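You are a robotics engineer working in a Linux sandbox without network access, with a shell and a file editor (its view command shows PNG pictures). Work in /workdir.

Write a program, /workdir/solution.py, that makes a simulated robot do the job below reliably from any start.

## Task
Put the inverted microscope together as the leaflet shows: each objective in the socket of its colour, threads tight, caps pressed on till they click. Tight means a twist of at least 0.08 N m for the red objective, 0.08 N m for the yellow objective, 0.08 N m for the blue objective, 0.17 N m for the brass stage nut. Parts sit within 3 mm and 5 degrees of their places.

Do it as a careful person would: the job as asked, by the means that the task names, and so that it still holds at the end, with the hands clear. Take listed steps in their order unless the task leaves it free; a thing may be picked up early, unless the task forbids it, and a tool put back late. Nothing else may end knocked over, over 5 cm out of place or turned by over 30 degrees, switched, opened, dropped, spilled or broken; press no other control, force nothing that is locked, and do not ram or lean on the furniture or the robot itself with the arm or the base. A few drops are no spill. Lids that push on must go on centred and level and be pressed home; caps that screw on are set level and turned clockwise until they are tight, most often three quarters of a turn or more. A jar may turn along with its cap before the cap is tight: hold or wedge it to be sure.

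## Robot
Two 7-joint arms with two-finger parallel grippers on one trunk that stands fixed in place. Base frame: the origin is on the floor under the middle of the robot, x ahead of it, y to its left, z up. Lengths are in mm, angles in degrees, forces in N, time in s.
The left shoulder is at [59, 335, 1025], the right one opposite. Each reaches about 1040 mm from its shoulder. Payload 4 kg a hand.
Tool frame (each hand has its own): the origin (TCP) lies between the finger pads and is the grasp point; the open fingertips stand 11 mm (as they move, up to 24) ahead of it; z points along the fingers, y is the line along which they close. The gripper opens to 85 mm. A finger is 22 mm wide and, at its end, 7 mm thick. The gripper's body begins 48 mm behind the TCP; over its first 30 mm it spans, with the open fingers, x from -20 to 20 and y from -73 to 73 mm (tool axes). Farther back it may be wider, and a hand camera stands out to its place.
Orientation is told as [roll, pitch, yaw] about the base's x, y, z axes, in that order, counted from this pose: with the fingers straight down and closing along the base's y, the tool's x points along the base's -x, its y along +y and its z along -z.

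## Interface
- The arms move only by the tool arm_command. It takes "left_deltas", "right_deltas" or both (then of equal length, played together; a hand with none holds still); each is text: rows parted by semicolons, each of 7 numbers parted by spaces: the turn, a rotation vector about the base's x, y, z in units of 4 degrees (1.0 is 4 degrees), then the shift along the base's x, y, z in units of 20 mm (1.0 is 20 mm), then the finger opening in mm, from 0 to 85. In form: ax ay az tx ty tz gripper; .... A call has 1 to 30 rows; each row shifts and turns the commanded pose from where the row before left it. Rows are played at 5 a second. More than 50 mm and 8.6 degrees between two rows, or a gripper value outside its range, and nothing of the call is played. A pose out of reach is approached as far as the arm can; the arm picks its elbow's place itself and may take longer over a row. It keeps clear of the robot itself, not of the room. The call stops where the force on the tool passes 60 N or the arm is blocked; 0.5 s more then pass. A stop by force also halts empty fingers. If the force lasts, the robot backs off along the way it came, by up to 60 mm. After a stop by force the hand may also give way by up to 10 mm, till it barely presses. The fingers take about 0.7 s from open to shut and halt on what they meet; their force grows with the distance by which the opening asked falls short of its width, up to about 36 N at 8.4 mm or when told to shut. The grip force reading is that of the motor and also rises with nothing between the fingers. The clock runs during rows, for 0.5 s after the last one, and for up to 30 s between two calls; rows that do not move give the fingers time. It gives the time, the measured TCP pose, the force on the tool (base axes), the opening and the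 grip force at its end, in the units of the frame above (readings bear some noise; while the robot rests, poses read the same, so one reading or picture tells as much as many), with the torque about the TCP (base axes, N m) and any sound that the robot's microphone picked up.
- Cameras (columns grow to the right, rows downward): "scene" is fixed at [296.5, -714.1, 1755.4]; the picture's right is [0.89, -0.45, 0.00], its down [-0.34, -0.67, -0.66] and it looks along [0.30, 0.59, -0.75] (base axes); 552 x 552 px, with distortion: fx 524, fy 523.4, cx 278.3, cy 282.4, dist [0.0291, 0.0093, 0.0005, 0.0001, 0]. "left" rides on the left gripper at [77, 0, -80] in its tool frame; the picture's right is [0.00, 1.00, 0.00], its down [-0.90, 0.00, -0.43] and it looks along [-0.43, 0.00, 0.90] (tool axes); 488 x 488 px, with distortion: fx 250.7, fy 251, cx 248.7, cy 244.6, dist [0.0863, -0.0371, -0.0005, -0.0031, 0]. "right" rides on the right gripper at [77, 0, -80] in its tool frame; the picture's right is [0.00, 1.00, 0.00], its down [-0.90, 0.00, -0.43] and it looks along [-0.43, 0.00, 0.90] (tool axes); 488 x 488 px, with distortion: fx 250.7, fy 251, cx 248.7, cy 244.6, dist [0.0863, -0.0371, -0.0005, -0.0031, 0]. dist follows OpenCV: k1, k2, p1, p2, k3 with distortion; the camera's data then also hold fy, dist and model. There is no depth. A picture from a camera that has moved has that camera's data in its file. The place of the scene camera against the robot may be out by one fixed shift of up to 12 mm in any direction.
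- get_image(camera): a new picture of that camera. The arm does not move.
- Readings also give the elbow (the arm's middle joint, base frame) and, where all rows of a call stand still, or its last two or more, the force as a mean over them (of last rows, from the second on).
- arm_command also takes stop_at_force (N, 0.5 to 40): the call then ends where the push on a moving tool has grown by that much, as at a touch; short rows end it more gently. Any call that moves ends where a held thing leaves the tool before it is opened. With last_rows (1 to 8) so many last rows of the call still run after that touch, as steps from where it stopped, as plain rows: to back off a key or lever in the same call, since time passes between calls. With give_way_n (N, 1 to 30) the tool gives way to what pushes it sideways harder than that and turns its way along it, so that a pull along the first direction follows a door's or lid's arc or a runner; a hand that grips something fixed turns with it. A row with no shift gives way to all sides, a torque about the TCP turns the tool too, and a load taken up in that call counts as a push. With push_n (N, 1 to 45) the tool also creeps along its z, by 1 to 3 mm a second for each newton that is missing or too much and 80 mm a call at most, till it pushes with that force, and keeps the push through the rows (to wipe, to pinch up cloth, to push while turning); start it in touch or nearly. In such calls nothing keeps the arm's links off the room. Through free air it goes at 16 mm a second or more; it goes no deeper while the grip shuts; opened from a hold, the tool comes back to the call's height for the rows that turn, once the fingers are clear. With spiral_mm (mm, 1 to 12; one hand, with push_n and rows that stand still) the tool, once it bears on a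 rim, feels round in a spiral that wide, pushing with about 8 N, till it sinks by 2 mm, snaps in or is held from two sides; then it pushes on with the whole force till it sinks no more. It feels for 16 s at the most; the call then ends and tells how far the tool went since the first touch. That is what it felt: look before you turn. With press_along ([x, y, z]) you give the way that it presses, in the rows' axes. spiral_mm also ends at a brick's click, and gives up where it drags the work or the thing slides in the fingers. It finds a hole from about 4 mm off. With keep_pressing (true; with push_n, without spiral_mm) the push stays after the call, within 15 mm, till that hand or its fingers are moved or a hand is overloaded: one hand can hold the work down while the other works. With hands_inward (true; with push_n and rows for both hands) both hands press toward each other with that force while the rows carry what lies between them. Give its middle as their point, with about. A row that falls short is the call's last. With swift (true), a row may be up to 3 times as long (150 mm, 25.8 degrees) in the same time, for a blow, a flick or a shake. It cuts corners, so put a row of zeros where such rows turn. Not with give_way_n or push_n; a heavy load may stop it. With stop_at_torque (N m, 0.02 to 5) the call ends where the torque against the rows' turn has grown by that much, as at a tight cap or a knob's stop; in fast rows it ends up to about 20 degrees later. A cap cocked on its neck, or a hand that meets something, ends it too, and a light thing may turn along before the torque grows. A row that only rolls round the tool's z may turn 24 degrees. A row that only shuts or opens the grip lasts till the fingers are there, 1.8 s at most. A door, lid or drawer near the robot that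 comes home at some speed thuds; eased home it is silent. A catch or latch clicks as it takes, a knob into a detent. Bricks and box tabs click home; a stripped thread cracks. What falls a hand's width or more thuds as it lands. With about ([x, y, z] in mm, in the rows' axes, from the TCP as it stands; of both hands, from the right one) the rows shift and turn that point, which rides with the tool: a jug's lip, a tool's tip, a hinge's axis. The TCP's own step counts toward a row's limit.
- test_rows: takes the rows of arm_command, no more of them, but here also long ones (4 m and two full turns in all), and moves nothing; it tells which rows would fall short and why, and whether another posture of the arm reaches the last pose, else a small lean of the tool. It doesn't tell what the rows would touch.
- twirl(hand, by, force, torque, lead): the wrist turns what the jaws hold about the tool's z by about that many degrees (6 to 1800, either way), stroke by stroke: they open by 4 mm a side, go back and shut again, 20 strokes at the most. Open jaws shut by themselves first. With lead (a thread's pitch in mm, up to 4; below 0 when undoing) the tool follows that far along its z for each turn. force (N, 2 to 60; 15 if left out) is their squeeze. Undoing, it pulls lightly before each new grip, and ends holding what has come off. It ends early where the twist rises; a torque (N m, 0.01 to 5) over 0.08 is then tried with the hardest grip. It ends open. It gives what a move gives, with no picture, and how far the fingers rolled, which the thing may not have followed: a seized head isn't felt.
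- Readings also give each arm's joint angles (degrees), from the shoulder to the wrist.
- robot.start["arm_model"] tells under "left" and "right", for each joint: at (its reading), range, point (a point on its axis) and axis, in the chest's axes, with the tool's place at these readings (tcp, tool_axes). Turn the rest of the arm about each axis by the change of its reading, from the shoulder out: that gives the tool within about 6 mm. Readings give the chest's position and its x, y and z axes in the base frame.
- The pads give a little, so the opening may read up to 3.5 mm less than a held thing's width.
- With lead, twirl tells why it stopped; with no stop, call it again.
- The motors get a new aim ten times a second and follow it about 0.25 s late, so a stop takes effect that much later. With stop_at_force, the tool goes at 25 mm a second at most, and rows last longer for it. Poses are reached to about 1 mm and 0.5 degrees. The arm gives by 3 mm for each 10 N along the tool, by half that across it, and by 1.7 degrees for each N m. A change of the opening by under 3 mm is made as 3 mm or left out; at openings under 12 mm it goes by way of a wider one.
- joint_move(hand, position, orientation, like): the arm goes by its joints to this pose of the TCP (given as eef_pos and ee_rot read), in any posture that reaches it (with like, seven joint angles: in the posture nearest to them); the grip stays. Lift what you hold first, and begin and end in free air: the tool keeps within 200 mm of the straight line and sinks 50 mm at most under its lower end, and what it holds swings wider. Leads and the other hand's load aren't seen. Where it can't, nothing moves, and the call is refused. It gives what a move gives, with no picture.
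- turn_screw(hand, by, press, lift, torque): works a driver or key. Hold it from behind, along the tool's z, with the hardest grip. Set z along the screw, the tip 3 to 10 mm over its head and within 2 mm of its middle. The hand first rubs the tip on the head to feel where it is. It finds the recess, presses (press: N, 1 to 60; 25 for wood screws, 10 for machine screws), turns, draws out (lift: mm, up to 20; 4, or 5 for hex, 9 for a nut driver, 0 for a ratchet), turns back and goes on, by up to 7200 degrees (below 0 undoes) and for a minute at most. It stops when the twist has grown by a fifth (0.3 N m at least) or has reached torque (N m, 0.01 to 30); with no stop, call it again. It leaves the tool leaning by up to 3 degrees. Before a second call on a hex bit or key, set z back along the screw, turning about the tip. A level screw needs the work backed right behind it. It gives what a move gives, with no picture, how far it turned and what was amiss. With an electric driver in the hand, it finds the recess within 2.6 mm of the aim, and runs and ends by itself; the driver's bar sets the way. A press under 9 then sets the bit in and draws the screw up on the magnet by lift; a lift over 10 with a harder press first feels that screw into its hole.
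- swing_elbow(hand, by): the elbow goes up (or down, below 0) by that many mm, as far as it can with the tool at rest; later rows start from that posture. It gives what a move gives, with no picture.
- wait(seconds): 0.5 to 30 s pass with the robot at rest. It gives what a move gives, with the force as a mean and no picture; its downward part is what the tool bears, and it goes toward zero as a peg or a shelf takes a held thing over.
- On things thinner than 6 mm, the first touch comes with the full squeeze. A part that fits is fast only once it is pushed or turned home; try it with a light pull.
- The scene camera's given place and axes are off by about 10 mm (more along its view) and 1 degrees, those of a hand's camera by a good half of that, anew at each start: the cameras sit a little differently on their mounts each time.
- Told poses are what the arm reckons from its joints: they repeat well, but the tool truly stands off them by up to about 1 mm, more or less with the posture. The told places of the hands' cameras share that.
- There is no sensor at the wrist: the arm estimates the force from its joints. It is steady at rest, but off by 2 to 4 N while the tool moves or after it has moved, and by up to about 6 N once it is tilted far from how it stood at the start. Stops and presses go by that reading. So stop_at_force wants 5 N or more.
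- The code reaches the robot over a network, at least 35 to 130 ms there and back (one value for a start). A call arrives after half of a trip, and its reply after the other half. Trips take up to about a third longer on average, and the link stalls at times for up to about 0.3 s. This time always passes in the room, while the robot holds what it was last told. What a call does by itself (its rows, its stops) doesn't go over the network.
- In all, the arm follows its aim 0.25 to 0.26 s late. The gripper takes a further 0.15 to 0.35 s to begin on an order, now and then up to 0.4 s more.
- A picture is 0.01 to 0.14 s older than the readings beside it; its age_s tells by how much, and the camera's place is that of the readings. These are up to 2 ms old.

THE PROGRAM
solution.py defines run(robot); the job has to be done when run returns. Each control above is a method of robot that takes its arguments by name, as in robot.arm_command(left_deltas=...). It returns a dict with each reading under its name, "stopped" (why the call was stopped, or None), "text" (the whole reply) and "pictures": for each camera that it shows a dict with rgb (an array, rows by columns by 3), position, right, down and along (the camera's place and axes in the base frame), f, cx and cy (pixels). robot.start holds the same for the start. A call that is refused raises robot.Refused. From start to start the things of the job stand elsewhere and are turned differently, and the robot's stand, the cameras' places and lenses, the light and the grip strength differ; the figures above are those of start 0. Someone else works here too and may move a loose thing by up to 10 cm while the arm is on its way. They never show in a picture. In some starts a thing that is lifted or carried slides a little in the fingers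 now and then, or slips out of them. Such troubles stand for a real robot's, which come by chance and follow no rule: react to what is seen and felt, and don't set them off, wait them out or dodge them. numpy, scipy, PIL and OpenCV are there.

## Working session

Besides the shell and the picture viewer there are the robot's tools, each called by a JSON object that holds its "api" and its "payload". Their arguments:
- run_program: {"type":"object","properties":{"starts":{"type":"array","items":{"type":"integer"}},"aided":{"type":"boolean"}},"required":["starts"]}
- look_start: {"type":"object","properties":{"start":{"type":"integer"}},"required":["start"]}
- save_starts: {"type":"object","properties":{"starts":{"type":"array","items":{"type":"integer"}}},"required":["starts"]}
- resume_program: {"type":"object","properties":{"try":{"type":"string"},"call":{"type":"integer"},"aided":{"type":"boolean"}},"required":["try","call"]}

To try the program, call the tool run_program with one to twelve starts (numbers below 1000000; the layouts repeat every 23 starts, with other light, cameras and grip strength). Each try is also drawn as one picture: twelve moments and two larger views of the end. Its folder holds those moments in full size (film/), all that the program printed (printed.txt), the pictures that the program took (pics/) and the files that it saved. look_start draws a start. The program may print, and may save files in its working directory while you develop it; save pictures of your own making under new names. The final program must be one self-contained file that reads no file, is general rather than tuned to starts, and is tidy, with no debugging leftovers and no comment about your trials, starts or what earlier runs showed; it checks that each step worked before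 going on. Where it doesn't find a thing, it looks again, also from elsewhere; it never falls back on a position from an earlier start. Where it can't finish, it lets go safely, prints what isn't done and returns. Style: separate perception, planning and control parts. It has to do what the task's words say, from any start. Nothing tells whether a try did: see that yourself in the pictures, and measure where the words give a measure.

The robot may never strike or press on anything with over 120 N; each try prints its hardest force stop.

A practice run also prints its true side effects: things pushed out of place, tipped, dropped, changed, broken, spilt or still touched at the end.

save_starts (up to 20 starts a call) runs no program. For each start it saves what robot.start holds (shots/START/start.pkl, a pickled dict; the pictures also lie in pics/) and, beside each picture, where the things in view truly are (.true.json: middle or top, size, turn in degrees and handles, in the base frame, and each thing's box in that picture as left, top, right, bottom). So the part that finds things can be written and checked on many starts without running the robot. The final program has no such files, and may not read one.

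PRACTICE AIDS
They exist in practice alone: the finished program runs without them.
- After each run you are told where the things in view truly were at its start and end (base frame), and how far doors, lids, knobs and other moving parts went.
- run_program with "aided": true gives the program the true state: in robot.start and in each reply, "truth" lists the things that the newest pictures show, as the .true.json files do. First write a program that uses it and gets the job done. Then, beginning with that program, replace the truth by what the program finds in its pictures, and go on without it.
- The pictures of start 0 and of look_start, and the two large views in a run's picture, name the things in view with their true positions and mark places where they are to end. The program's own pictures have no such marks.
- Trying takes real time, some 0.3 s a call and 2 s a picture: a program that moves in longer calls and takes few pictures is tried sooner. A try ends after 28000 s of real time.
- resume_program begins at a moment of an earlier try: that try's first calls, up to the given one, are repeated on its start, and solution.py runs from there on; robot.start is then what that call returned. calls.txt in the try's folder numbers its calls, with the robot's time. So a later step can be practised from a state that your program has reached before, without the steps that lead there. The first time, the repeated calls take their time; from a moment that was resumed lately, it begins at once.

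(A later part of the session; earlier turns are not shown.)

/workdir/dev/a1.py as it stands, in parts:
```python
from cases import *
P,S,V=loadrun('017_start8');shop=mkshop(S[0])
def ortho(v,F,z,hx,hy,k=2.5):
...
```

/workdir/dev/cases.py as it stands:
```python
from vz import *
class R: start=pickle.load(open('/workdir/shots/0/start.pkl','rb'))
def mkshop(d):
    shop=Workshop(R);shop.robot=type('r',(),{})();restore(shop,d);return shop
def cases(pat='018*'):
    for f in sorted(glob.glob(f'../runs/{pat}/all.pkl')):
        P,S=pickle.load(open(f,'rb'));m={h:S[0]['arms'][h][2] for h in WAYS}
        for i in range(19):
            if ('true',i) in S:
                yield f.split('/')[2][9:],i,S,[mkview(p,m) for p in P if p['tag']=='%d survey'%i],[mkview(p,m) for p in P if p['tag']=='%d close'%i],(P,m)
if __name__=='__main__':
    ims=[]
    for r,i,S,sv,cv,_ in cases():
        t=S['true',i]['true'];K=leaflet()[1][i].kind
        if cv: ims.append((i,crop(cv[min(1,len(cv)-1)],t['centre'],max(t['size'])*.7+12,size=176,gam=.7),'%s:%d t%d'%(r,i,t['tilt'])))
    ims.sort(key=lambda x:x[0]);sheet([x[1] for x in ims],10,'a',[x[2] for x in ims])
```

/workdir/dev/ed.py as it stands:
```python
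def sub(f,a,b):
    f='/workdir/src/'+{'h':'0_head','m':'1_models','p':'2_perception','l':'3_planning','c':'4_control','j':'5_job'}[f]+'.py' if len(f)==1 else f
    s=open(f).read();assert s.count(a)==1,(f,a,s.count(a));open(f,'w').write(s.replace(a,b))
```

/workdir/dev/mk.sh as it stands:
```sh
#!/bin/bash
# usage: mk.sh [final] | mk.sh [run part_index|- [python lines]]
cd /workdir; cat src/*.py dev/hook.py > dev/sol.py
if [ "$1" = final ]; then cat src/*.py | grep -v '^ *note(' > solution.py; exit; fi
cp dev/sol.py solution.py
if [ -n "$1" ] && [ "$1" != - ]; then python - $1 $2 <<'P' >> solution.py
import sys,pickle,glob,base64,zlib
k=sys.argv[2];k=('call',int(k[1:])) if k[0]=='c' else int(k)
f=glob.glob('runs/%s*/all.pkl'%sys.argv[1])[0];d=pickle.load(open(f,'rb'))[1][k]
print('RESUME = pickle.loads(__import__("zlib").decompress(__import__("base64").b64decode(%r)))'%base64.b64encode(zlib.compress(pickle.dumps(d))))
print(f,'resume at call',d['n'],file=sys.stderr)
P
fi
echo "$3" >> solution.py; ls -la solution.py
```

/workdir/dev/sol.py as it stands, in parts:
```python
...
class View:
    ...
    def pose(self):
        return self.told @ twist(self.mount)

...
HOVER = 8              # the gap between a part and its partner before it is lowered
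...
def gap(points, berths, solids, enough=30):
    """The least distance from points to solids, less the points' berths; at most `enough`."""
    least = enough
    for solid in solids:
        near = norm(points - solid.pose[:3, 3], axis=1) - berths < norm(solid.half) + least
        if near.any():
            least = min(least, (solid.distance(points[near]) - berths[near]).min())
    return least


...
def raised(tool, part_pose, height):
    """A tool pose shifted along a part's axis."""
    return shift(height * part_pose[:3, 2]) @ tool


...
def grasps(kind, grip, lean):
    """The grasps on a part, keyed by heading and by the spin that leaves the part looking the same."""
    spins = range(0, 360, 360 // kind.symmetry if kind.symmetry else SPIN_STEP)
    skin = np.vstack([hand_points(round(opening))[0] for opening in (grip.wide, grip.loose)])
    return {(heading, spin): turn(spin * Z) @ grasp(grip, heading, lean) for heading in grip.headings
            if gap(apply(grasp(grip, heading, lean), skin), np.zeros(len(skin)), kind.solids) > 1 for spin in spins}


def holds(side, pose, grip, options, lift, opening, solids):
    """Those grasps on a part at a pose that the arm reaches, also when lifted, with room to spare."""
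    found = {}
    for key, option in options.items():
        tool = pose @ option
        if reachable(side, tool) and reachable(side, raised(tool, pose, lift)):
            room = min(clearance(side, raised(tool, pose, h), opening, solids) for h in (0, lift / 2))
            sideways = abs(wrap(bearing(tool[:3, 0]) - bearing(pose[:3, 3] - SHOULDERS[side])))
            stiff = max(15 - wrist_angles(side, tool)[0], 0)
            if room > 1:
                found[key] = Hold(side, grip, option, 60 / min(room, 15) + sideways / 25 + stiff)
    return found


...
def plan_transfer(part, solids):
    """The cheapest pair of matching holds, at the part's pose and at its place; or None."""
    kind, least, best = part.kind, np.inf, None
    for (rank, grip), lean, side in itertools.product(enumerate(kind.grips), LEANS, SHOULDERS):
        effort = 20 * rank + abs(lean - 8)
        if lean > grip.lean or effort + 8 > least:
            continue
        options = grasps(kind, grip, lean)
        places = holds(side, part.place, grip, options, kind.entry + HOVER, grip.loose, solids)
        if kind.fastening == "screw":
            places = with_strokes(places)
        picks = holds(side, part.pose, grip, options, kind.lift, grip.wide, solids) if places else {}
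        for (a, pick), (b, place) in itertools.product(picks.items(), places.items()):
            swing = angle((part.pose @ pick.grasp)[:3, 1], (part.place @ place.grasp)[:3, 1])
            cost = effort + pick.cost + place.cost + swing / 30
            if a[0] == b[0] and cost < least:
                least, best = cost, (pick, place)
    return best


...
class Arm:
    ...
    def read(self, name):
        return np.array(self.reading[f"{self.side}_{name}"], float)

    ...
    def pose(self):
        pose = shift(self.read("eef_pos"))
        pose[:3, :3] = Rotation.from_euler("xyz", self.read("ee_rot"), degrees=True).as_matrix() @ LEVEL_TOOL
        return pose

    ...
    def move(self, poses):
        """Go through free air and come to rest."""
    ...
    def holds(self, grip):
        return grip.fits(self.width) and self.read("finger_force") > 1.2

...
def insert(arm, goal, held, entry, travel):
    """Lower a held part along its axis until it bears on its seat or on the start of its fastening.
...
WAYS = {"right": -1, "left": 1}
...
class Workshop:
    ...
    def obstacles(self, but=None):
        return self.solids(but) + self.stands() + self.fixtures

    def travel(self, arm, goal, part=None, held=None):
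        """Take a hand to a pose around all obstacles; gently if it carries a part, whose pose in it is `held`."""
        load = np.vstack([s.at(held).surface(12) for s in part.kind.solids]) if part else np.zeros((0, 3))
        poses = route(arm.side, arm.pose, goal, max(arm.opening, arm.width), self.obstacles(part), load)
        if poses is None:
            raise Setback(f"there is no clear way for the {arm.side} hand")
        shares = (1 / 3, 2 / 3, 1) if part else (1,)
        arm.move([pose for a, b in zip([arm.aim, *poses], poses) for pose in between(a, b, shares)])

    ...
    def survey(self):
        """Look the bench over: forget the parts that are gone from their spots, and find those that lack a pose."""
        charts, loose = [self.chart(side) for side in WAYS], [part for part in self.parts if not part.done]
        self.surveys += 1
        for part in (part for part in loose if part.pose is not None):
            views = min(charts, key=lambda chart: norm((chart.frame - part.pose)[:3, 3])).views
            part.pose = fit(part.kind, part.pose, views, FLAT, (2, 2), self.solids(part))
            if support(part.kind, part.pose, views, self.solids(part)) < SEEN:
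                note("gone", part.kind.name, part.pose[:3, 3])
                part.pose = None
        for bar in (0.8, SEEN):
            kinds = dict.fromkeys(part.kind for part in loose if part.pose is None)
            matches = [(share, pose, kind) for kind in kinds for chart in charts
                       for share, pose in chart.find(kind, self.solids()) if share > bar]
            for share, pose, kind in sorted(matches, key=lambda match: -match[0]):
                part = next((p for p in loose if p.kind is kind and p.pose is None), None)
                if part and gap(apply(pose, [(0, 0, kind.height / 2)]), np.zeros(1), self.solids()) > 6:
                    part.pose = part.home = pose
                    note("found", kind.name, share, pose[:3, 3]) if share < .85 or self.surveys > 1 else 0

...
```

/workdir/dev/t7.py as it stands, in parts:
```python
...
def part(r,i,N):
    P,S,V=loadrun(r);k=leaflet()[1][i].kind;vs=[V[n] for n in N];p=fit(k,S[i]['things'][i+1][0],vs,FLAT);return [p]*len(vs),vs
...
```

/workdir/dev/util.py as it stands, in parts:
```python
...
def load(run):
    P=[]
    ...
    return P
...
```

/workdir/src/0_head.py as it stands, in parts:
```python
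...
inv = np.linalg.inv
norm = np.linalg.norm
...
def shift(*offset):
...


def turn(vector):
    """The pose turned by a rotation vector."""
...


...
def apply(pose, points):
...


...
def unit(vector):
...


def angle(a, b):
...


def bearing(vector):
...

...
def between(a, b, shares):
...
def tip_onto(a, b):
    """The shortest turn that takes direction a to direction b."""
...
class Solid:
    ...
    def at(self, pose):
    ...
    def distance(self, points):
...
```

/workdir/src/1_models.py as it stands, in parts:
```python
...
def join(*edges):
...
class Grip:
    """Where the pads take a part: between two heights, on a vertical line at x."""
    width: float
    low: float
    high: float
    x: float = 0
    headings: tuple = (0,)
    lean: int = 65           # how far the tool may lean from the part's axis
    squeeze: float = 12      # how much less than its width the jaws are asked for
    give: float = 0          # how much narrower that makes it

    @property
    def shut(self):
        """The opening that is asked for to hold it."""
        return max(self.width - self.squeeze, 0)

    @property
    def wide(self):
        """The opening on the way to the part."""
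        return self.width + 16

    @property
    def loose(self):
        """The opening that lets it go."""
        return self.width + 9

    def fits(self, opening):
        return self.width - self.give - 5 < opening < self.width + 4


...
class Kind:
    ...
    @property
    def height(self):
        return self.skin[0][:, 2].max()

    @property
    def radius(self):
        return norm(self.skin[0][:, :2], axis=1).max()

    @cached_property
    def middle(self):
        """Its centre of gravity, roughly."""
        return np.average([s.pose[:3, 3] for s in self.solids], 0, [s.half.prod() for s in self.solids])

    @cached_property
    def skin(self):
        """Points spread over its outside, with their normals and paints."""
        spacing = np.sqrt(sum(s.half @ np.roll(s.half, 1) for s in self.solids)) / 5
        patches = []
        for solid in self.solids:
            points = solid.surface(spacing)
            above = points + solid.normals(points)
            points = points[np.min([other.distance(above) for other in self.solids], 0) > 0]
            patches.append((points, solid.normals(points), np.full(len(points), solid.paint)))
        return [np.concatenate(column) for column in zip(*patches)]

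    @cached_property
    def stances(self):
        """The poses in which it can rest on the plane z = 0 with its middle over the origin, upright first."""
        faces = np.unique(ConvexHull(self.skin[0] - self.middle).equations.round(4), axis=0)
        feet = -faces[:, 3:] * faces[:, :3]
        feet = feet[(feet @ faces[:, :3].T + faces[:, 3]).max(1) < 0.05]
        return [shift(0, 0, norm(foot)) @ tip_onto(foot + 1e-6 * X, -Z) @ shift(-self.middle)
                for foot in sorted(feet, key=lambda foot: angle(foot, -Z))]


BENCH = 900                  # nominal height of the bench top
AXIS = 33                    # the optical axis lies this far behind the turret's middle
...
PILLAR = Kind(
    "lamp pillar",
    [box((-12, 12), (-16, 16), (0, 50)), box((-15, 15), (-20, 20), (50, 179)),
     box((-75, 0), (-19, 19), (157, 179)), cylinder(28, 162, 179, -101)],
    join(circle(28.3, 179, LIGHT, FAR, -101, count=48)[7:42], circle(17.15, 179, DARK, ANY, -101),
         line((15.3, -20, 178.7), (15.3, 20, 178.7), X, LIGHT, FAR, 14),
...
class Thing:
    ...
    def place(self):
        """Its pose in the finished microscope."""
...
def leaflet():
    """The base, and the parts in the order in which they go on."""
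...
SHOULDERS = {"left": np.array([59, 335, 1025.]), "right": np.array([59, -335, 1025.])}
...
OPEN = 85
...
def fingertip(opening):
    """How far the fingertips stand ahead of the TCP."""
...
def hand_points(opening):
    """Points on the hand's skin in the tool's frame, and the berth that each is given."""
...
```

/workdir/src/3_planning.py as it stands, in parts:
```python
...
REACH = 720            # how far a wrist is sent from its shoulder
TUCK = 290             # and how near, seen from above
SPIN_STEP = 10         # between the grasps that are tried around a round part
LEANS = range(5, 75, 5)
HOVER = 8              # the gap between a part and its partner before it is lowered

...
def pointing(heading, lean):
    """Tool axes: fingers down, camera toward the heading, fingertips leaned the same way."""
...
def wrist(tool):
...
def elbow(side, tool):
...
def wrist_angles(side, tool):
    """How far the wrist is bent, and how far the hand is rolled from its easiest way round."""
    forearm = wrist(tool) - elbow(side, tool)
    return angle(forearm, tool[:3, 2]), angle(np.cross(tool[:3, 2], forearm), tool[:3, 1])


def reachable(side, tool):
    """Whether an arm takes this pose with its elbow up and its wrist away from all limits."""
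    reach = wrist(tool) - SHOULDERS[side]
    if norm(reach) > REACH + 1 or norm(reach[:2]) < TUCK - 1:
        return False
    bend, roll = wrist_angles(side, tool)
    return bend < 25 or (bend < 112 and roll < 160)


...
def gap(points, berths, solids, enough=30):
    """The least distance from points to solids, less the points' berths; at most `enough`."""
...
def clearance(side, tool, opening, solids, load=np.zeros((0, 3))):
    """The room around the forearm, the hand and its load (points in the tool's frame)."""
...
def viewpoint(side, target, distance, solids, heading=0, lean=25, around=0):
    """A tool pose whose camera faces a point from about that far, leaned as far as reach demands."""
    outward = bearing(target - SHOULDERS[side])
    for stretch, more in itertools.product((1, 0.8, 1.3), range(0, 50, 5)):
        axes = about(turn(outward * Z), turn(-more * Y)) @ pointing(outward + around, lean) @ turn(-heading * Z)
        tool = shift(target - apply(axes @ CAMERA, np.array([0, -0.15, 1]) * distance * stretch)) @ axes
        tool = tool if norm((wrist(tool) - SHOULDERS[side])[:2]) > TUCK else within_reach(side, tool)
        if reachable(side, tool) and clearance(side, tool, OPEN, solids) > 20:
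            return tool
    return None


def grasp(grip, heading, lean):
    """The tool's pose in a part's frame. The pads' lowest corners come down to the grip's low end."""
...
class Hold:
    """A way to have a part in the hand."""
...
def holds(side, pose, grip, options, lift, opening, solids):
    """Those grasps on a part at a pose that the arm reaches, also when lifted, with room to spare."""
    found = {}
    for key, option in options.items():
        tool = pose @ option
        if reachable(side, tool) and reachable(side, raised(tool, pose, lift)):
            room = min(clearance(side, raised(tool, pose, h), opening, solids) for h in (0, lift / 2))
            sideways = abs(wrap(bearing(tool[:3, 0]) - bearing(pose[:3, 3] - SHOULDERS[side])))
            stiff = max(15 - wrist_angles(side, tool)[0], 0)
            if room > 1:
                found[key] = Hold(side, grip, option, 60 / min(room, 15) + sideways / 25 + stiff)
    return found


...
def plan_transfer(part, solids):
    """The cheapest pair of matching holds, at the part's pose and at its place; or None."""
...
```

```bash
cd /workdir/dev && python - <<'E'
from ed import sub
sub('l','''    """How far the wrist is bent, and how far the hand is rolled from its easiest way round."""
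    forearm = wrist(tool) - elbow(side, tool)
    return angle(forearm, tool[:3, 2]), angle(np.cross(tool[:3, 2], forearm), tool[:3, 1])


def reachable(side, tool):
    """Whether an arm takes this pose with its elbow up and its wrist away from all limits."""
    reach = wrist(tool) - SHOULDERS[side]
    if norm(reach) > REACH + 1 or norm(reach[:2]) < TUCK - 1:
        return False
    bend, roll = wrist_angles(side, tool)
    return bend < 25 or (bend < 112 and roll < 160)
''','''    """How far the wrist is bent, how far downward, and how far the hand is rolled from its easiest way round."""
    forearm = wrist(tool) - elbow(side, tool)
    below = np.cross(np.cross(Z, wrist(tool) - SHOULDERS[side]), forearm)
    return (angle(forearm, tool[:3, 2]), 90 - angle(below, tool[:3, 2]),
            angle(np.cross(tool[:3, 2], forearm), tool[:3, 1]))


def reachable(side, tool, least_dip=-5):
    """Whether an arm takes this pose with its elbow up and its wrist away from all limits."""
    reach = wrist(tool) - SHOULDERS[side]
    if norm(reach) > REACH + 1 or norm(reach[:2]) < TUCK - 1:
        return False
    bend, dip, roll = wrist_angles(side, tool)
    return dip > least_dip and (bend < 25 or (bend < 112 and roll < 160))
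''')
sub('l',"if reachable(side, tool) and clearance(side, tool, OPEN, solids) > 20:","if reachable(side, tool, DIP) and clearance(side, tool, OPEN, solids) > 20:")
sub('l',"stiff = max(15 - wrist_angles(side, tool)[0], 0)","stiff = max(DIP - wrist_angles(side, tool)[1], 0)")
sub('l',"SPIN_STEP = 10 ","DIP = 15               # a wrist that is bent down less may flip over\nSPIN_STEP = 10 ")
sub('m','''        return [shift(0, 0, norm(foot)) @ tip_onto(foot + 1e-6 * X, -Z) @ shift(-self.middle)
                for foot in sorted(feet, key=lambda foot: angle(foot, -Z))]
''','''        tilts = norm(feet, axis=1, keepdims=True) * [np.sin(0.1), -np.sin(0.1)]
        return feet
''')
s=open('../src/1_models.py').read()
a=s.index('    @cached_property\n    def stances');b=s.index('BENCH = 900')
s=s[:a]+'''    @cached_property
    def soles(self):
        """For each side that it can rest on, the way from its middle to the ground."""
        faces = np.unique(ConvexHull(self.skin[0] - self.middle).equations.round(4), axis=0)
        feet = -faces[:, 3:] * faces[:, :3]
        return feet[(feet @ faces[:, :3].T + faces[:, 3]).max(1) < 0.05]

    def resting(self, sole):
        """Its pose on such a side, with its middle over the origin."""
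        return shift(0, 0, norm(sole)) @ tip_onto(sole + 1e-6 * X, -Z) @ shift(-self.middle)


'''+s[b:]
open('../src/1_models.py','w').write(s)
open('../src/3_planning.py','a').write('''def tilt(pose):
    return angle(pose[:3, 2], Z)


def pinches(kind, pose):
    """Random grasps from above on a part as it lies, with the jaws closing about level; the firmest first."""
    random, found = np.random.default_rng(0), []
    pad = np.array(list(itertools.product(np.arange(-8, 9, 2), [0], np.arange(-30, -2, 2))), float)
    for solid in random.choice(kind.solids, 12000):
        axes, across = (pose @ solid.pose)[:3, :3].T, random.integers(2 if solid.round else 3)
        grip, closing = replace(kind.grips[0], width=2 * solid.half[across]), axes[across] * random.choice((1, -1))
        if solid.round:
            closing = unit(np.cross(axes[2], np.cross(axes[2], np.cross(axes[2], Z)) + random.normal(0, 0.02, 3)))
            closing *= random.choice((1, -1))
        if grip.wide > OPEN or abs(closing[2]) > 0.4:
            continue
        aim = apply(pose @ solid.pose, random.uniform(-1, 1, 3) * solid.half * (Z if solid.round else np.arange(3) != across))
        tool = (shift(aim) @ tip_onto(closing * [1, 1, 0], closing) @ pointing(bearing(closing) + 90, random.uniform(-40, 70))
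                @ shift(random.uniform(-7, 7), 0, random.uniform(3, 14) - fingertip(grip.width)))
        option = inv(pose) @ tool
        pads = [apply(option, pad + (0, s * (grip.width / 2 - 0.6), fingertip(grip.width))) for s in (1, -1)]
        bear = np.all([np.min([s.distance(points) for s in kind.solids], 0) < 0 for points in pads], 0)
        if bear.sum() >= 8:
            found.append(Hold(None, grip, option, (20 + norm(pads[0][bear].mean(0) / 2 + pads[1][bear].mean(0) / 2 - kind.middle)) * 10 / bear.sum()))
    return sorted(found, key=lambda hold: hold.cost)


''')
E
./mk.sh >/dev/null; python - <<'E'
import sys;sys.path.insert(0,'/workdir/dev')
from vz import *
for K in dict.fromkeys(p.kind for p in leaflet()[1]):
  S={}
  for s in K.soles: S[round(angle(s,-Z)/10)*10 if not K.symmetry else (round(angle(s,-Z)),round(norm(s)))]=s
  for k,s in S.items():
    if angle(s,-Z)<50: continue
    P=K.resting(s);t=time.time();H=pinches(K,P);t=time.time()-t
    def ok(h,T): 
        p,b=hand_points(round(h.grip.width));return (apply(T@h.grasp,p)[:,2]-b).min()>1.5 and gap(apply(h.grasp,hand_points(round(h.grip.wide))[0]),0*b[:1],K.solids)>1 if 0 else (apply(T@h.grasp,p)[:,2]-b).min()>1.5
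    H=[h for h in H if ok(h,P)];U=[h for h in H if ok(h,np.eye(4))]
    print(K.name,k,len(H),len(U),'%.1fs'%t,[(round(h.cost,1),round(angle(h.grasp[:3,2],-Z))) for h in H[:1]+U[:3]])
E
```

```text
black socket stopper 90 3020 45 5.4s [(np.float64(3.6), 88), (np.float64(13.4), 68), (np.float64(15.0), 21), (np.float64(16.7), 63)]
black socket stopper 180 4494 0 5.6s [(np.float64(4.6), 179)]
red objective 90 3463 236 9.0s [(np.float64(3.3), 159), (np.float64(5.2), 74), (np.float64(6.3), 72), (np.float64(6.4), 27)]
red objective 180 6490 0 10.6s [(np.float64(1.8), 178)]
yellow objective 90 3435 317 11.6s [(np.float64(3.5), 158), (np.float64(5.8), 25), (np.float64(6.1), 73), (np.float64(6.8), 72)]
yellow objective 180 7254 0 9.5s [(np.float64(1.8), 178)]
blue objective 90 3351 363 12.1s [(np.float64(4.0), 157), (np.float64(6.4), 24), (np.float64(6.8), 75), (np.float64(6.9), 73)]
blue objective 180 7469 0 8.5s [(np.float64(2.1), 178)]
stage plate (90, 55) 2416 0 1.6s [(np.float64(1.8), 90)]
stage plate (90, 92) 6576 280 2.6s [(np.float64(1.8), 90), (np.float64(8.7), 63), (np.float64(8.8), 68), (np.float64(8.9), 70)]
stage plate (180, 16) 367 0 1.1s [(np.float64(8.6), 112)]
brass stage nut 90 4075 23 5.7s [(np.float64(3.6), 90), (np.float64(16.9), 21), (np.float64(17.5), 71), (np.float64(17.6), 67)]
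brass stage nut 180 2493 0 5.8s [(np.float64(5.4), 180)]
blue dish ring 90 11749 197 5.9s [(np.float64(2.4), 70), (np.float64(8.6), 71), (np.float64(9.3), 69), (np.float64(9.4), 71)]
blue dish ring 180 2367 0 6.1s [(np.float64(6.0), 180)]
pink culture dish 90 9743 54 5.4s [(np.float64(5.7), 92), (np.float64(15.6), 71), (np.float64(17.9), 70), (np.float64(18.1), 69)]
pink culture dish 180 848 0 6.4s [(np.float64(11.1), 179)]
binocular head (65, 32) 8037 4788 5.0s [(np.float64(3.3), 133), (np.float64(4.1), 79), (np.float64(4.2), 76), (np.float64(4.3), 76)]
binocular head (140, 56) 7141 0 5.0s [(np.float64(2.6), 175)]
binocular head (82, 55) 9517 3664 5.6s [(np.float64(2.3), 90), (np.float64(5.5), 19), (np.float64(5.7), 16), (np.float64(5.7), 19)]
binocular head (90, 48) 9968 3058 10.1s [(np.float64(2.2), 79), (np.float64(2.2), 76), (np.float64(2.3), 46), (np.float64(2.3), 45)]
binocular head (162, 38) 7662 0 6.1s [(np.float64(2.2), 113)]
binocular head (90, 35) 8979 2879 5.5s [(np.float64(2.3), 120), (np.float64(3.1), 77), (np.float64(3.7), 73), (np.float64(3.7), 76)]
eyepiece 90 7296 1558 5.8s [(np.float64(2.4), 21), (np.float64(2.4), 21), (np.float64(2.4), 22), (np.float64(2.4), 27)]
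eyepiece 180 6463 0 6.6s [(np.float64(2.4), 178)]
red cap 90 6843 22 4.4s [(np.float64(5.7), 89), (np.float64(18.3), 70), (np.float64(18.5), 63), (np.float64(19.9), 59)]
red cap 180 979 0 4.6s [(np.float64(11.1), 179)]
grey eyecup 90 9408 108 4.9s [(np.float64(5.0), 93), (np.float64(11.6), 67), (np.float64(12.2), 69), (np.float64(12.8), 66)]
grey eyecup 180 1449 0 4.4s [(np.float64(8.9), 180)]
lamp pillar (54, 62) 5847 5019 3.1s [(np.float64(3.2), 5), (np.float64(3.2), 5), (np.float64(3.2), 9), (np.float64(3.3), 7)]
lamp pillar (56, 62) 5803 4971 3.2s [(np.float64(3.2), 6), (np.float64(3.2), 6), (np.float64(3.2), 10), (np.float64(3.3), 7)]
lamp pillar (180, 55) 4701 0 4.2s [(np.float64(3.2), 173)]
lamp pillar (90, 23) 5782 3245 3.3s [(np.float64(3.6), 125), (np.float64(3.6), 81), (np.float64(3.6), 48), (np.float64(3.6), 90)]
lamp pillar (90, 40) 6573 4076 4.5s [(np.float64(3.3), 21), (np.float64(3.3), 21), (np.float64(3.4), 26), (np.float64(3.4), 28)]
condenser 80 11483 4514 6.2s [(np.float64(2.5), 10), (np.float64(2.5), 10), (np.float64(2.5), 12), (np.float64(2.5), 10)]
condenser 180 5492 0 5.4s [(np.float64(2.5), 173)]
green filter 90 7872 23 4.1s [(np.float64(5.7), 92), (np.float64(16.8), 71), (np.float64(17.9), 70), (np.float64(18.1), 69)]
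green filter 180 821 0 4.1s [(np.float64(11.1), 179)]
lamp house 90 11942 2213 4.0s [(np.float64(2.6), 23), (np.float64(2.6), 23), (np.float64(2.7), 24), (np.float64(2.7), 27)]
lamp house 180 8303 0 4.0s [(np.float64(2.4), 178)]
```

```bash
cd /workdir/dev && python - <<'E'
from ed import sub
s=open('../src/3_planning.py').read()
s=s[:s.index('def tilt(pose)')]+'''def tilt(pose):
    return angle(pose[:3, 2], Z)


def jaw_lines(solid):
    """The widths of a solid along those of its directions that are about level."""
    axes = solid.pose[:3, :3].T
    if not solid.round:
        return [(2 * half, s * axis) for half, axis in zip(solid.half, axes) for s in (1, -1) if abs(axis[2]) < 0.4]
    level = unit(np.cross(axes[2], Z + 1e-6 * X))
    return [(2 * solid.half[0], apply(turn(spin * axes[2]), level))
            for spin in range(0, 360, 30 if abs(axes[2, 2]) > 0.95 else 180)]


def pad_places(kind, grip, frame):
    """Where in a frame the tool may stand so that both pads bear on a part, and how weak each such grasp is."""
    steps = np.arange(-36, 37, 1.5)
    cells = np.stack(np.meshgrid(steps, 0, steps, indexing="ij"), -1).reshape(-1, 3)
    faces = (apply(frame, cells + s * (grip.width / 2 - 0.6) * Y) for s in (1, -1))
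    bear = np.all([np.min([solid.distance(face) for solid in kind.solids], 0) < 0 for face in faces], 0)
    lever = norm(apply(frame, cells) - kind.middle, axis=1)
    area, moment = (cv2.boxFilter(weights.reshape(len(steps), -1), -1, (17, 11), normalize=False,
                                  borderType=cv2.BORDER_CONSTANT).ravel() for weights in (1.0 * bear, lever * bear))
    firm = area > 13.5
    return cells[firm] + (14.5 - fingertip(grip.width)) * Z, (400 + 20 * moment[firm] / area[firm]) / area[firm]


def pinches(kind, pose, soles):
    """Grasps from above on a part as it lies, each with a sole that it can be set down on; the firmest first."""
    down, found = -pose[2, :3], []
    ground = down * ((kind.skin[0] - kind.middle) @ down).max()
    for solid, lean in itertools.product(kind.solids, range(-40, 75, 5)):
        for width, closing in jaw_lines(solid.at(pose)):
            grip = replace(kind.grips[0], width=width)
            if grip.wide > OPEN:
                continue
            frame = (inv(pose) @ shift(apply(pose, solid.pose[:3, 3])) @ tip_onto(closing * [1, 1, 0], closing)
                     @ pointing(bearing(closing) + 90, lean))
            places, costs = pad_places(kind, grip, frame)
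            points, berths = hand_points(round(width))

            def headroom(sole):
                way = unit(sole) @ frame[:3, :3]
                return norm(sole) - (apply(frame, places) - kind.middle) @ unit(sole) - (points @ way + berths).max()

            for sole, margin in itertools.product(soles[abs(unit(soles) @ frame[:3, 1]) < 0.4], (2, 8)):
                rated = np.where((headroom(ground) > margin) & (headroom(sole) > 2), costs, np.inf)
                if np.isfinite(rated).any():
                    found.append((rated.min(), grip, frame @ shift(places[rated.argmin()]), sole))
    return sorted(found, key=lambda pinch: pinch[0])


def clear_of(kind, pose, tool):
    """A tool pose raised straight up until the fingers are clear of the part that they were around."""
    return shift(0, 0, max(kind.lift, apply(pose, kind.skin[0])[:, 2].max() - tool[2, 3] + 30)) @ tool


def can_grasp(side, kind, pose, grip, option, solids):
    """Whether a hand gets to a grasp on a part from straight above."""
    tool = pose @ option
    way = between(tool, clear_of(kind, pose, tool), (0, 0.5, 1))
    solids = solids + [solid.at(pose) for solid in kind.solids]
    return (all(reachable(side, step, DIP) for step in way)
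            and all(clearance(side, step, grip.wide, solids) > 2 for step in way))


def shifts(part, soles, spots, solids):
    """Ways to take a part as it lies and set it down on one of some soles, as (hold, goal); the best first."""
    kind, goals = part.kind, set()
    for (cost, grip, option, sole), side in itertools.product(pinches(kind, part.pose, soles), SHOULDERS):
        if not can_grasp(side, kind, part.pose, grip, option, solids):
            continue
        rest = kind.resting(sole)
        for spot, aside in itertools.product(spots, (60, -60, 90, -90, 30, -30, 120, -120, 0)):
            heading = bearing(spot - SHOULDERS[side]) + aside - bearing((rest @ option)[:3, 1]) - 90
            goal = part.home if kind.stand and tilt(rest) < 1 else shift(spot) @ turn(heading * Z) @ rest
            key = (*np.round(goal[:3, 3] / 40), *np.round(goal[:3, 2] * 2))
            if key not in goals and can_grasp(side, kind, goal, grip, option, solids):
                goals.add(key)
                yield Hold(side, grip, option, cost), goal


def plan_righting(part, spots, solids):
    """The next shift that brings a part nearer to standing where it can be taken to its place; or None."""
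    def standing(pose):
        moves = shifts(replace(part, pose=pose), -part.kind.middle * [Z], spots, solids)
        return next((move for move in itertools.islice(moves, 5)
                     if plan_transfer(replace(part, pose=move[1]), solids)), None)

    direct = standing(part.pose)
    if direct:
        return direct
    moves = list(itertools.islice(shifts(part, part.kind.soles, spots, solids), 150))
    moves.sort(key=lambda move: tilt(move[1]) // 45)
    return next((move for move in moves[:30] if standing(move[1])), moves[0] if moves else None)


'''
open('../src/3_planning.py','w').write(s)
sub('j','''    def travel(self''','''    def free_spots(self, part):
        """A few places on the bench, between those where things were kept, with room to set a part down."""
        homes = [other.home[:3, 3] for other in self.parts if other.home is not None]
        spots = [np.r_[(a + b)[:2] / 2, BENCH] for a, b in itertools.combinations_with_replacement(homes, 2)]
        solids, size = self.obstacles(part), norm(part.kind.skin[0] - part.kind.middle, axis=1).max()
        solids, rated, chosen = [solid for solid in solids if solid.pose[2, 3] > BENCH], [], []
        for spot in spots:
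            room = gap(spot[None], np.array([size]), solids, 45)
            stretch = min(abs(norm(spot - shoulder) - 540) for shoulder in SHOULDERS.values())
            if room > 8:
                rated.append((stretch / 8 + norm(spot - part.pose[:3, 3]) / 15 - room, spot))
        for _, spot in sorted(rated, key=lambda r: r[0]):
            if all(norm(spot - other) > 60 for other in chosen):
                chosen.append(spot)
        return chosen[:5]

    def travel(self''')
E
./mk.sh >/dev/null; cat > r1.py <<'E'
from cases import *
rng=np.random.default_rng(int(sys.argv[1]))
F=sorted(glob.glob('../runs/01[67]*/all.pkl'))
for i in map(int,sys.argv[2:]):
    f=F[rng.integers(len(F))];P,S=pickle.load(open(f,'rb'));del P;d=S[0];d.setdefault('homes',[x[0] for x in d['things'][1:]]);shop=mkshop(d)
    for p in shop.parts[:i]: p.pose=p.place;p.done=True
    p=shop.parts[i];K=p.kind;sol=shop.obstacles(p)
    for want in (90,180):
        sole=min(K.soles,key=lambda s:abs(angle(s,-Z)-want)+rng.uniform(0,25))
        for k in range(200):
            p.pose=shift(*(p.home[:2,3]+rng.normal(0,30+k/2,2)),900)@turn(rng.uniform(0,360)*Z)@K.resting(sole)
            if gap(apply(p.pose,K.skin[0]),0*K.skin[2],sol)>1: break
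        o=[];t=time.time();t0=tilt(p.pose)
        for k in range(4):
            m=plan_righting(p,shop.free_spots(p),sol)
            if not m: o.append('NONE');break
            h,g=m;ln=lambda T:round(90-angle(T[:3,0],Z))
            o.append('%s w%d c%.0f %d>%d t%d'%(h.side[0],h.grip.width,h.cost,ln(p.pose@h.grasp),ln(g@h.grasp),round(tilt(g))));p.pose=g
            if tilt(g)<1: break
        print(f[17:-8],i,K.name[-9:],round(t0),' | '.join(o),'%.0fs'%(time.time()-t),flush=True)
E
export OMP_NUM_THREADS=1 OPENBLAS_NUM_THREADS=1; (timeout 550 python r1.py 1 0 1 3 4 5 7 8 > o1.txt 2>&1 &  timeout 550 python r1.py 2 9 10 12 13 15 16 17 18 > o2.txt 2>&1; wait); cat o1.txt o2.txt
```

```text
7 0 t stopper 90 l w15 c18 -20>70 t0 5s
7 0 t stopper 180 l w15 c12 -20>69 t90 | l w15 c8 -20>70 t0 33s
7 1 objective 92 l w14 c5 -20>72 t0 10s
7 1 objective 180 l w23 c18 -15>72 t92 | l w14 c5 -20>72 t0 49s
4 3 objective 91 l w14 c4 70>-21 t0 4s
4 3 objective 180 l w14 c4 -25>64 t91 | l w14 c5 -15>76 t0 72s
5 4 age plate 90 NONE 4s
5 4 age plate 180 NONE 2s
14 5 stage nut 90 l w16 c7 5>53 t42 | r w16 c8 25>67 t0 23s
14 5 stage nut 180 l w16 c20 70>-20 t90 | l w16 c9 -20>70 t0 38s
18 7 dish ring 90 l w52 c8 45>43 t90 | l w52 c12 -20>70 t0 11s
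18 7 dish ring 180 l w52 c20 -15>72 t90 | l w52 c12 -20>70 t0 16s
19 8 ture dish 90 l w36 c9 10>10 t90 | l w36 c21 45>-45 t0 8s
19 8 ture dish 180 l w36 c21 45>-45 t90 | l w36 c21 45>-45 t0 12s
5 9 ular head 90 NONE 12s
5 9 ular head 162 l w30 c40 0>-72 t90 | l w30 c31 20>-70 t0 15s
3 10 eyepiece 90 r w23 c4 -20>70 t0 2s
3 10 eyepiece 180 r w23 c4 -20>69 t90 | r w23 c4 40>-50 t0 86s
10 12 red cap 90 l w30 c19 -20>70 t0 2s
10 12 red cap 180 l w30 c25 70>-20 t90 | l w30 c19 -20>70 t0 18s
5 13 ey eyecup 90 l w35 c17 -30>60 t0 2s
5 13 ey eyecup 180 r w35 c15 -20>70 t90 | r w35 c17 -30>60 t0 22s
19 15 mp pillar 90 l w30 c5 25>25 t90 | r w30 c5 -20>-20 t90 | r w30 c5 20>20 t90 | r w30 c5 -20>-20 t90 364s
```

```bash
cd /workdir/dev && python - <<'E'
s=open('../src/3_planning.py').read()
s=s[:s.index('def jaw_lines(solid)')]+'''def jaw_frames(solid):
    """Tool poses at a solid's middle that do not point upward and whose jaws close across it, each with its width."""
    axes = solid.pose[:3, :3].T
    lines = [(s * axis, 2 * half) for axis, half in zip(axes, solid.half) for s in (1, -1)]
    if solid.round:
        level = unit(np.cross(axes[2], Z + 1e-6 * X))
        lines = [(apply(turn(spin * axes[2]), level), 2 * solid.half[0])
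                 for spin in range(0, 360, 30 if abs(axes[2, 2]) > 0.9 else 180)]
    frames = [(shift(solid.pose[:3, 3]) @ tip_onto(Y, closing + 1e-6) @ turn(pitch * Y), width)
              for closing, width in lines for pitch in range(0, 360, 6) if width < 65]
    return [(frame, width) for frame, width in frames if frame[2, 2] < 0.05]


def pad_places(kind, width, frame):
    """Where in a frame the tool may stand so that both pads bear on a part, and how weak each such grasp is."""
    steps = np.arange(-39, 40, 1.5)
    cells = np.stack(np.meshgrid(steps, 0, steps, indexing="ij"), -1).reshape(-1, 3)

    def inside(y):
        return np.min([solid.distance(apply(frame, cells + y * Y)) for solid in kind.solids], 0) < 0

    def under_pad(weights, size):
        return cv2.boxFilter(1.0 * weights.reshape(len(steps), -1), -1, size, normalize=False,
                             borderType=cv2.BORDER_CONSTANT).ravel()

    bear = inside(width / 2 - 0.6) & inside(0.6 - width / 2)
    area, lever = under_pad(bear, (17, 11)), under_pad(bear * norm(apply(frame, cells) - kind.middle, axis=1), (17, 11))
    firm = (area > 13.5) & (under_pad(inside(width / 2 + 1) | inside(-width / 2 - 1), (23, 17)) < 0.5)
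    return cells[firm] + (14.5 - fingertip(width)) * Z, (400 + 20 * lever[firm] / area[firm]) / area[firm]


def headroom(kind, width, frame, places, sole):
    """How far the hand, at each of some places in a frame, is off the ground while a part rests on a sole."""
    points, berths = hand_points(round(width))
    return (norm(sole) - (apply(frame, places) - kind.middle) @ unit(sole)
            - (points @ (unit(sole) @ frame[:3, :3]) + berths).max())


def pinches(kind, pose, soles):
    """Grasps on a part as it lies, each with a sole that it can be set down on; the firmest first."""
    down, found = -pose[2, :3], []
    ground = down * ((kind.skin[0] - kind.middle) @ down).max()
    for tool, width in (frame for solid in kind.solids for frame in jaw_frames(solid.at(pose))):
        frame, grip = inv(pose) @ tool, replace(kind.grips[0], width=width)
        places, costs = pad_places(kind, width, frame)
        room = headroom(kind, width, frame, places, ground)
        for sole, margin in itertools.product(soles, (2, 8)):
            if (room > margin).any() and (kind.symmetry or abs(unit(sole) @ frame[:3, 1]) < 0.2):
                rated = np.where((room > margin) & (headroom(kind, width, frame, places, sole) > 2), costs, np.inf)
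                if np.isfinite(rated.min()):
                    lean = max(angle(frame[:3, 2], way) for way in (ground, sole))
                    found.append((rated.min() + lean / 10, grip, frame @ shift(places[rated.argmin()]), sole))
    return sorted(found, key=lambda pinch: pinch[0])


def can_grasp(hold, part, solids):
    """Whether a hand can slide into a hold along its fingers, and lift the part from there."""
    tool = part.pose @ hold.grasp
    way, lifted = [tool, tool @ shift(0, 0, -DRAW / 2), tool @ shift(0, 0, -DRAW)], shift(0, 0, part.kind.lift) @ tool
    return (all(reachable(hold.side, pose, DIP) for pose in (*way, lifted))
            and all(clearance(hold.side, pose, hold.grip.wide, part.solids + solids) > 2 for pose in way)
            and clearance(hold.side, lifted, hold.grip.width, solids) > 2)


def shifts(part, soles, spots, solids):
    """Ways to take a part as it lies and set it down on one of some soles, as (hold, goal); the best first."""
    kind, known = part.kind, set()
    for (cost, grip, option, sole), side in itertools.product(pinches(kind, part.pose, soles), SHOULDERS):
        hold, rest = Hold(side, grip, option, cost), kind.resting(sole)
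        if not can_grasp(hold, part, solids):
            continue
        heading = bearing((rest @ option)[:3, 1]) + 90
        goals = [shift(spot) @ turn((bearing(spot - SHOULDERS[side]) + aside - heading) * Z) @ rest
                 for spot in spots for aside in (60, -60, 90, -90, 30, -30, 120, -120, 0)]
        for goal in [part.home] if kind.stand and tilt(rest) < 1 else goals:
            key = (*np.round(goal[:3, 3] / 60), *np.round(goal[:3, 2] * 1.4))
            if key not in known and can_grasp(hold, replace(part, pose=goal), solids):
                known.add(key)
                yield hold, goal


def plan_righting(part, spots, solids):
    """The next shift that brings a part nearer to standing where it can be taken to its place; or None."""
    def standing(pose):
        moves = shifts(replace(part, pose=pose), [-part.kind.middle * Z], spots, solids)
        return next((move for move in itertools.islice(moves, 5)
                     if plan_transfer(replace(part, pose=move[1]), solids)), None)

    def halfway():
        moves = sorted(itertools.islice(shifts(part, part.kind.soles, spots, solids), 150),
                       key=lambda move: round(tilt(move[1]) / 90))
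        return next((move for move in moves[:30] if standing(move[1])), moves[0] if moves else None)

    return standing(part.pose) or halfway()


'''
s=s.replace("HOVER = 8 ","DRAW = 45              # how far the fingers draw back to be clear of what they held\nHOVER = 8 ")
open('../src/3_planning.py','w').write(s)
E
./mk.sh >/dev/null; export OMP_NUM_THREADS=1 OPENBLAS_NUM_THREADS=1; (timeout 550 python r1.py 1 0 1 3 4 5 7 8 4 4 > o1.txt 2>&1 &  timeout 550 python r1.py 2 9 10 12 13 15 16 17 18 9 > o2.txt 2>&1; wait); cat o1.txt o2.txt
```

```text
7 0 t stopper 90 l w22 c11 0>0 t90 | l w22 c21 -24>66 t0 18s
7 0 t stopper 180 l w22 c37 -24>65 t90 | l w22 c21 -24>66 t0 15s
7 1 objective 92 l w23 c16 -24>68 t0 6s
7 1 objective 180 l w23 c8 -6>-6 t180 | l w23 c15 66>-22 t92 | l w23 c16 48>-44 t0 136s
4 3 objective 91 l w23 c18 -12>79 t0 7s
4 3 objective 180 l w23 c16 -24>65 t91 | l w23 c16 -36>55 t0 62s
5 4 age plate 90 NONE 7s
5 4 age plate 180 NONE 6s
14 5 stage nut 90 NONE 2s
14 5 stage nut 180 l w25 c21 6>6 t180 | l w25 c21 6>6 t180 | l w25 c21 6>6 t180 | l w25 c21 6>6 t180 95s
18 7 dish ring 90 l w52 c10 0>0 t90 | l w52 c19 60>-30 t0 11s
18 7 dish ring 180 l w52 c29 -18>72 t90 | l w52 c19 -24>66 t0 16s
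19 8 ture dish 90 l w36 c10 12>12 t90 | l w36 c27 -30>60 t0 8s
19 8 ture dish 180 l w36 c26 48>-42 t90 | l w36 c26 -42>48 t0 10s
19 4 age plate 90 l w9 c33 72>-18 t0 2s
19 4 age plate 180 NONE 5s
19 4 age plate 90 l w9 c34 0>75 t0 3s
19 4 age plate 180 NONE 7s
5 9 ular head 90 r w30 c20 -48>31 t0 3s
5 9 ular head 162 l w56 c11 -54>34 t82 | l w30 c28 0>56 t0 21s
3 10 eyepiece 90 r w31 c14 -30>60 t0 2s
3 10 eyepiece 180 l w31 c13 48>-42 t90 | l w31 c12 48>-42 t0 41s
10 12 red cap 90 r w30 c29 -36>54 t0 2s
10 12 red cap 180 r w30 c29 -24>66 t90 | r w30 c29 -30>60 t0 15s
5 13 ey eyecup 90 l w35 c22 -42>48 t0 2s
5 13 ey eyecup 180 r w35 c22 -24>66 t90 | r w35 c24 -24>66 t0 17s
```

```bash
cd /workdir/dev; cat > r2.py <<'E'
from cases import *
rng=np.random.default_rng(3)
for run,i in (('017_start14',5),('016_start19',15),('017_start8',15),('017_start10',15)):
    P,S=pickle.load(open(f'../runs/{run}/all.pkl','rb'));del P;d=S[0];d.setdefault('homes',[x[0] for x in d['things'][1:]]);shop=mkshop(d)
    for p in shop.parts[:i]: p.pose=p.place;p.done=True
    p=shop.parts[i];K=p.kind;sol=shop.obstacles(p);sp=shop.free_spots(p)
    print(run,p.home[:3,3],bearing(p.home[:,0]),plan_transfer(p,sol)[0].side,[s[:2].round() for s in sp])
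    if i==5: print([(lambda x:x and x[0].side)(plan_transfer(replace(p,pose=shift(s)),sol)) for s in sp])
    sole=min(K.soles,key=lambda s:abs(angle(s,-Z)-90)+norm(s)/10)
    p.pose=shift(sp[0] if sp else [500,400,900])@K.resting(sole);H=pinches(K,p.pose,[-K.middle*Z])
    print(len(H),[(s,sum(can_grasp(Hold(s,g,o,0),p,sol) for c,g,o,_ in H),sum(reachable(s,p.home@o,DIP) for c,g,o,_ in H),sum(can_grasp(Hold(s,g,o,0),replace(p,pose=p.home),sol) for c,g,o,_ in H)) for s in WAYS])
    if i==15: print([(round(c),g.width,o[:3,3].round().tolist(),round(angle(o[:3,2],-Z))) for c,g,o,_ in H[::12]])
E
timeout 500 python r2.py
```

```text
017_start14 [662.23  45.68 900.03] -36.53655072810678 right [array([775.,   9.]), array([662.,  46.]), array([ 475., -502.]), array([853., -99.]), array([ 647., -210.])]
['right', 'right', 'right', 'right', None]
10 [('right', 3, 0, 0), ('left', 3, 0, 0)]
016_start19 [863.68   5.01 903.99] 36.55632936981952 right [array([ 531., -275.]), array([ 536., -126.]), array([ 531., -189.])]
187 [('right', 52, np.int64(0), 0), ('left', 0, np.int64(25), 0)]
[(10, np.float64(30.0), [0.0, 8.0, 130.0], 46), (11, np.float64(30.0), [0.0, 11.0, 131.0], 34), (12, np.float64(30.0), [0.0, 4.0, 133.0], 22), (13, np.float64(30.0), [0.0, 14.0, 123.0], 80), (15, np.float64(30.0), [0.0, 9.0, 122.0], 98), (16, np.float64(22.0), [-28.0, 11.0, 168.0], 90), (16, np.float64(22.0), [-34.0, 10.0, 168.0], 90), (16, np.float64(22.0), [-38.0, 7.0, 168.0], 90), (16, np.float64(22.0), [-29.0, 14.0, 168.0], 90), (16, np.float64(22.0), [-42.0, 7.0, 168.0], 90), (16, np.float64(22.0), [-29.0, 9.0, 168.0], 90), (16, np.float64(22.0), [-42.0, 11.0, 168.0], 90), (17, np.float64(24.0), [-0.0, 9.0, 36.0], 44), (19, np.float64(24.0), [0.0, 14.0, 35.0], 50), (21, np.float64(24.0), [0.0, 16.0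, 36.0], 68), (35, np.float64(30.0), [0.0, 30.0, 135.0], 32)]
017_start8 [ 821.69 -125.78  904.02] -6.127360324163439 left []
187 [('right', 0, np.int64(0), 0), ('left', 14, np.int64(0), 0)]
[(10, np.float64(30.0), [0.0, 8.0, 130.0], 46), (11, np.float64(30.0), [0.0, 11.0, 131.0], 34), (12, np.float64(30.0), [0.0, 4.0, 133.0], 22), (13, np.float64(30.0), [0.0, 14.0, 123.0], 80), (15, np.float64(30.0), [0.0, 9.0, 122.0], 98), (16, np.float64(22.0), [-28.0, 11.0, 168.0], 90), (16, np.float64(22.0), [-34.0, 10.0, 168.0], 90), (16, np.float64(22.0), [-38.0, 7.0, 168.0], 90), (16, np.float64(22.0), [-29.0, 14.0, 168.0], 90), (16, np.float64(22.0), [-42.0, 7.0, 168.0], 90), (16, np.float64(22.0), [-29.0, 9.0, 168.0], 90), (16, np.float64(22.0), [-42.0, 11.0, 168.0], 90), (17, np.float64(24.0), [-0.0, 9.0, 36.0], 44), (19, np.float64(24.0), [0.0, 14.0, 35.0], 50), (21, np.float64(24.0), [0.0, 16.0, 36.0], 68), (35, np.float64(30.0), [0.0, 30.0, 135.0], 32)]
017_start10 [792.44  60.9  904.01] 3.2191031877140075 left []
187 [('right', 0, np.int64(0), 0), ('left', 7, np.int64(8), 0)]
[(10, np.float64(30.0), [0.0, 8.0, 130.0], 46), (11, np.float64(30.0), [0.0, 11.0, 131.0], 34), (12, np.float64(30.0), [0.0, 4.0, 133.0], 22), (13, np.float64(30.0), [0.0, 14.0, 123.0], 80), (15, np.float64(30.0), [0.0, 9.0, 122.0], 98), (16, np.float64(22.0), [-28.0, 11.0, 168.0], 90), (16, np.float64(22.0), [-34.0, 10.0, 168.0], 90), (16, np.float64(22.0), [-38.0, 7.0, 168.0], 90), (16, np.float64(22.0), [-29.0, 14.0, 168.0], 90), (16, np.float64(22.0), [-42.0, 7.0, 168.0], 90), (16, np.float64(22.0), [-29.0, 9.0, 168.0], 90), (16, np.float64(22.0), [-42.0, 11.0, 168.0], 90), (17, np.float64(24.0), [-0.0, 9.0, 36.0], 44), (19, np.float64(24.0), [0.0, 14.0, 35.0], 50), (21, np.float64(24.0), [0.0, 16.0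, 36.0], 68), (35, np.float64(30.0), [0.0, 30.0, 135.0], 32)]
```

```bash
cd /workdir/dev && python - <<'E'
from ed import sub
sub('l',"firm = (area > 13.5)","firm = (area > 9.5)")
sub('l','''        for goal in [part.home] if kind.stand and tilt(rest) < 1 else goals:
            key = (*np.round(goal[:3, 3] / 60), *np.round(goal[:3, 2] * 1.4))
            if key not in known and can_grasp(hold, replace(part, pose=goal), solids):
''','''        for goal in [part.home, *goals] if kind.stand and tilt(rest) < 1 else goals:
            key = (*np.round(goal[:3, 3] / 60), *np.round(goal[:3, 2] * 1.4), *np.round(unit(sole) * kind.symmetry))
            if key not in known and can_grasp(hold, replace(part, pose=goal), solids) and (
                    goal is part.home or gap(apply(goal, kind.skin[0]), 0, solids) > 5):
''')
sub('l','''    def standing(pose):
        moves = shifts(replace(part, pose=pose), [-part.kind.middle * Z], spots, solids)
        return next((move for move in itertools.islice(moves, 5)
                     if plan_transfer(replace(part, pose=move[1]), solids)), None)
''','''    def last(pose):
        moves = shifts(replace(part, pose=pose), part.kind.footings, spots, solids)
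        return next((move for move in itertools.islice(moves, 60)
                     if plan_transfer(replace(part, pose=move[1]), solids)), None)
''')
sub('l',"if standing(move[1]))","if last(move[1]))")
sub('l',"return standing(part.pose) or halfway()","return last(part.pose) or halfway()")
sub('l','''    least = enough
''','''    least, berths = enough, np.broadcast_to(berths, len(points))
''')
sub('l',"np.zeros(len(skin)), kind.solids","0, kind.solids")
sub('j',"np.zeros(1), self.solids()","0, self.solids()")
sub('l','''def holds(side, pose, grip, options, lift, opening, solids):
    """Those grasps on a part at a pose that the arm reaches, also when lifted, with room to spare."""''','''def holds(side, pose, grip, options, lift, opening, solids):
    """Those grasps on a part at a pose that the arm reaches, also when shifted by `lift`, with room to spare."""''')
sub('l','''reachable(side, raised(tool, pose, lift)):
            room = min(clearance(side, raised(tool, pose, h), opening, solids) for h in (0, lift / 2))''','''reachable(side, shift(lift) @ tool):
            room = min(clearance(side, shift(lift * share) @ tool, opening, solids) for share in (0, 0.5))''')
sub('l',"options, kind.entry + HOVER, grip.loose","options, (kind.entry + HOVER) * part.place[:3, 2], grip.loose")
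sub('l',"options, kind.lift, grip.wide","options, kind.lift * Z, grip.wide")
sub('m','''    def resting(self''','''    @property
    def footings(self):
        """The soles from which it is taken to its place: its foot, if it can stand on that."""
        return [sole for sole in self.soles if angle(sole, -Z) < 1] or self.soles

    def resting(self''')
sub('j','''            room = gap(spot[None], np.array([size]), solids, 45)
            stretch = min(abs(norm(spot - shoulder) - 540) for shoulder in SHOULDERS.values())
            if room > 8:
                rated.append((stretch / 8 + norm(spot - part.pose[:3, 3]) / 15 - room, spot))
''','''            stretch = min(abs(norm(spot - shoulder) - 540) for shoulder in SHOULDERS.values())
            rated.append((stretch / 8 + norm(spot - part.pose[:3, 3]) / 15 - gap(spot[None], size, solids, 45), spot))
''')
sub('/workdir/dev/r1.py',"if tilt(g)<1: break","if tilt(g)<1 or K is PILLAR and plan_transfer(p,sol): break")
E
./mk.sh >/dev/null; export OMP_NUM_THREADS=1 OPENBLAS_NUM_THREADS=1; (timeout 1500 python r1.py 1 5 5 16 17 18 9 2 > o1.txt 2>&1 &  timeout 1500 python r1.py 2 15 15 15 > o2.txt 2>&1 &) ; sleep 420; cat o1.txt o2.txt
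```

```text
7 5 stage nut 90 l w25 c28 -30>60 t0 4s
7 5 stage nut 180 l w25 c44 -18>72 t90 | l w25 c24 -24>66 t0 16s
7 5 stage nut 90 l w25 c24 -24>66 t0 4s
7 5 stage nut 180 l w25 c44 -18>72 t90 | l w25 c24 -24>66 t0 17s
9 16 condenser 78 r w50 c16 0>78 t0 5s
9 16 condenser 180 l w34 c14 -48>54 t78 | r w50 c15 -12>66 t0 41s
5 17 en filter 90 r w32 c30 -36>54 t0 2s
5 17 en filter 180 r w32 c29 -18>72 t90 | r w32 c29 48>-42 t0 11s
7 18 amp house 90 NONE 0s
7 18 amp house 180 l w50 c10 -42>48 t90 | r w50 c13 -18>72 t0 20s
3 9 ular head 90 l w30 c19 -54>27 t0 2s
3 9 ular head 162 l w30 c25 -42>30 t90 | r w30 c20 -42>48 t0 23s
8 2 objective 91 l w23 c16 48>-43 t0 5s
8 2 objective 180 l w23 c17 -24>65 t91 | l w23 c16 54>-37 t0 88s
5 15 mp pillar 90 r w40 c6 -12>-12 t90 5s
5 15 mp pillar 180 r w38 c17 -36>54 t90 8s
3 15 mp pillar 90 r w30 c5 -2>-2 t90 | r w30 c12 -28>31 t54 230s
```

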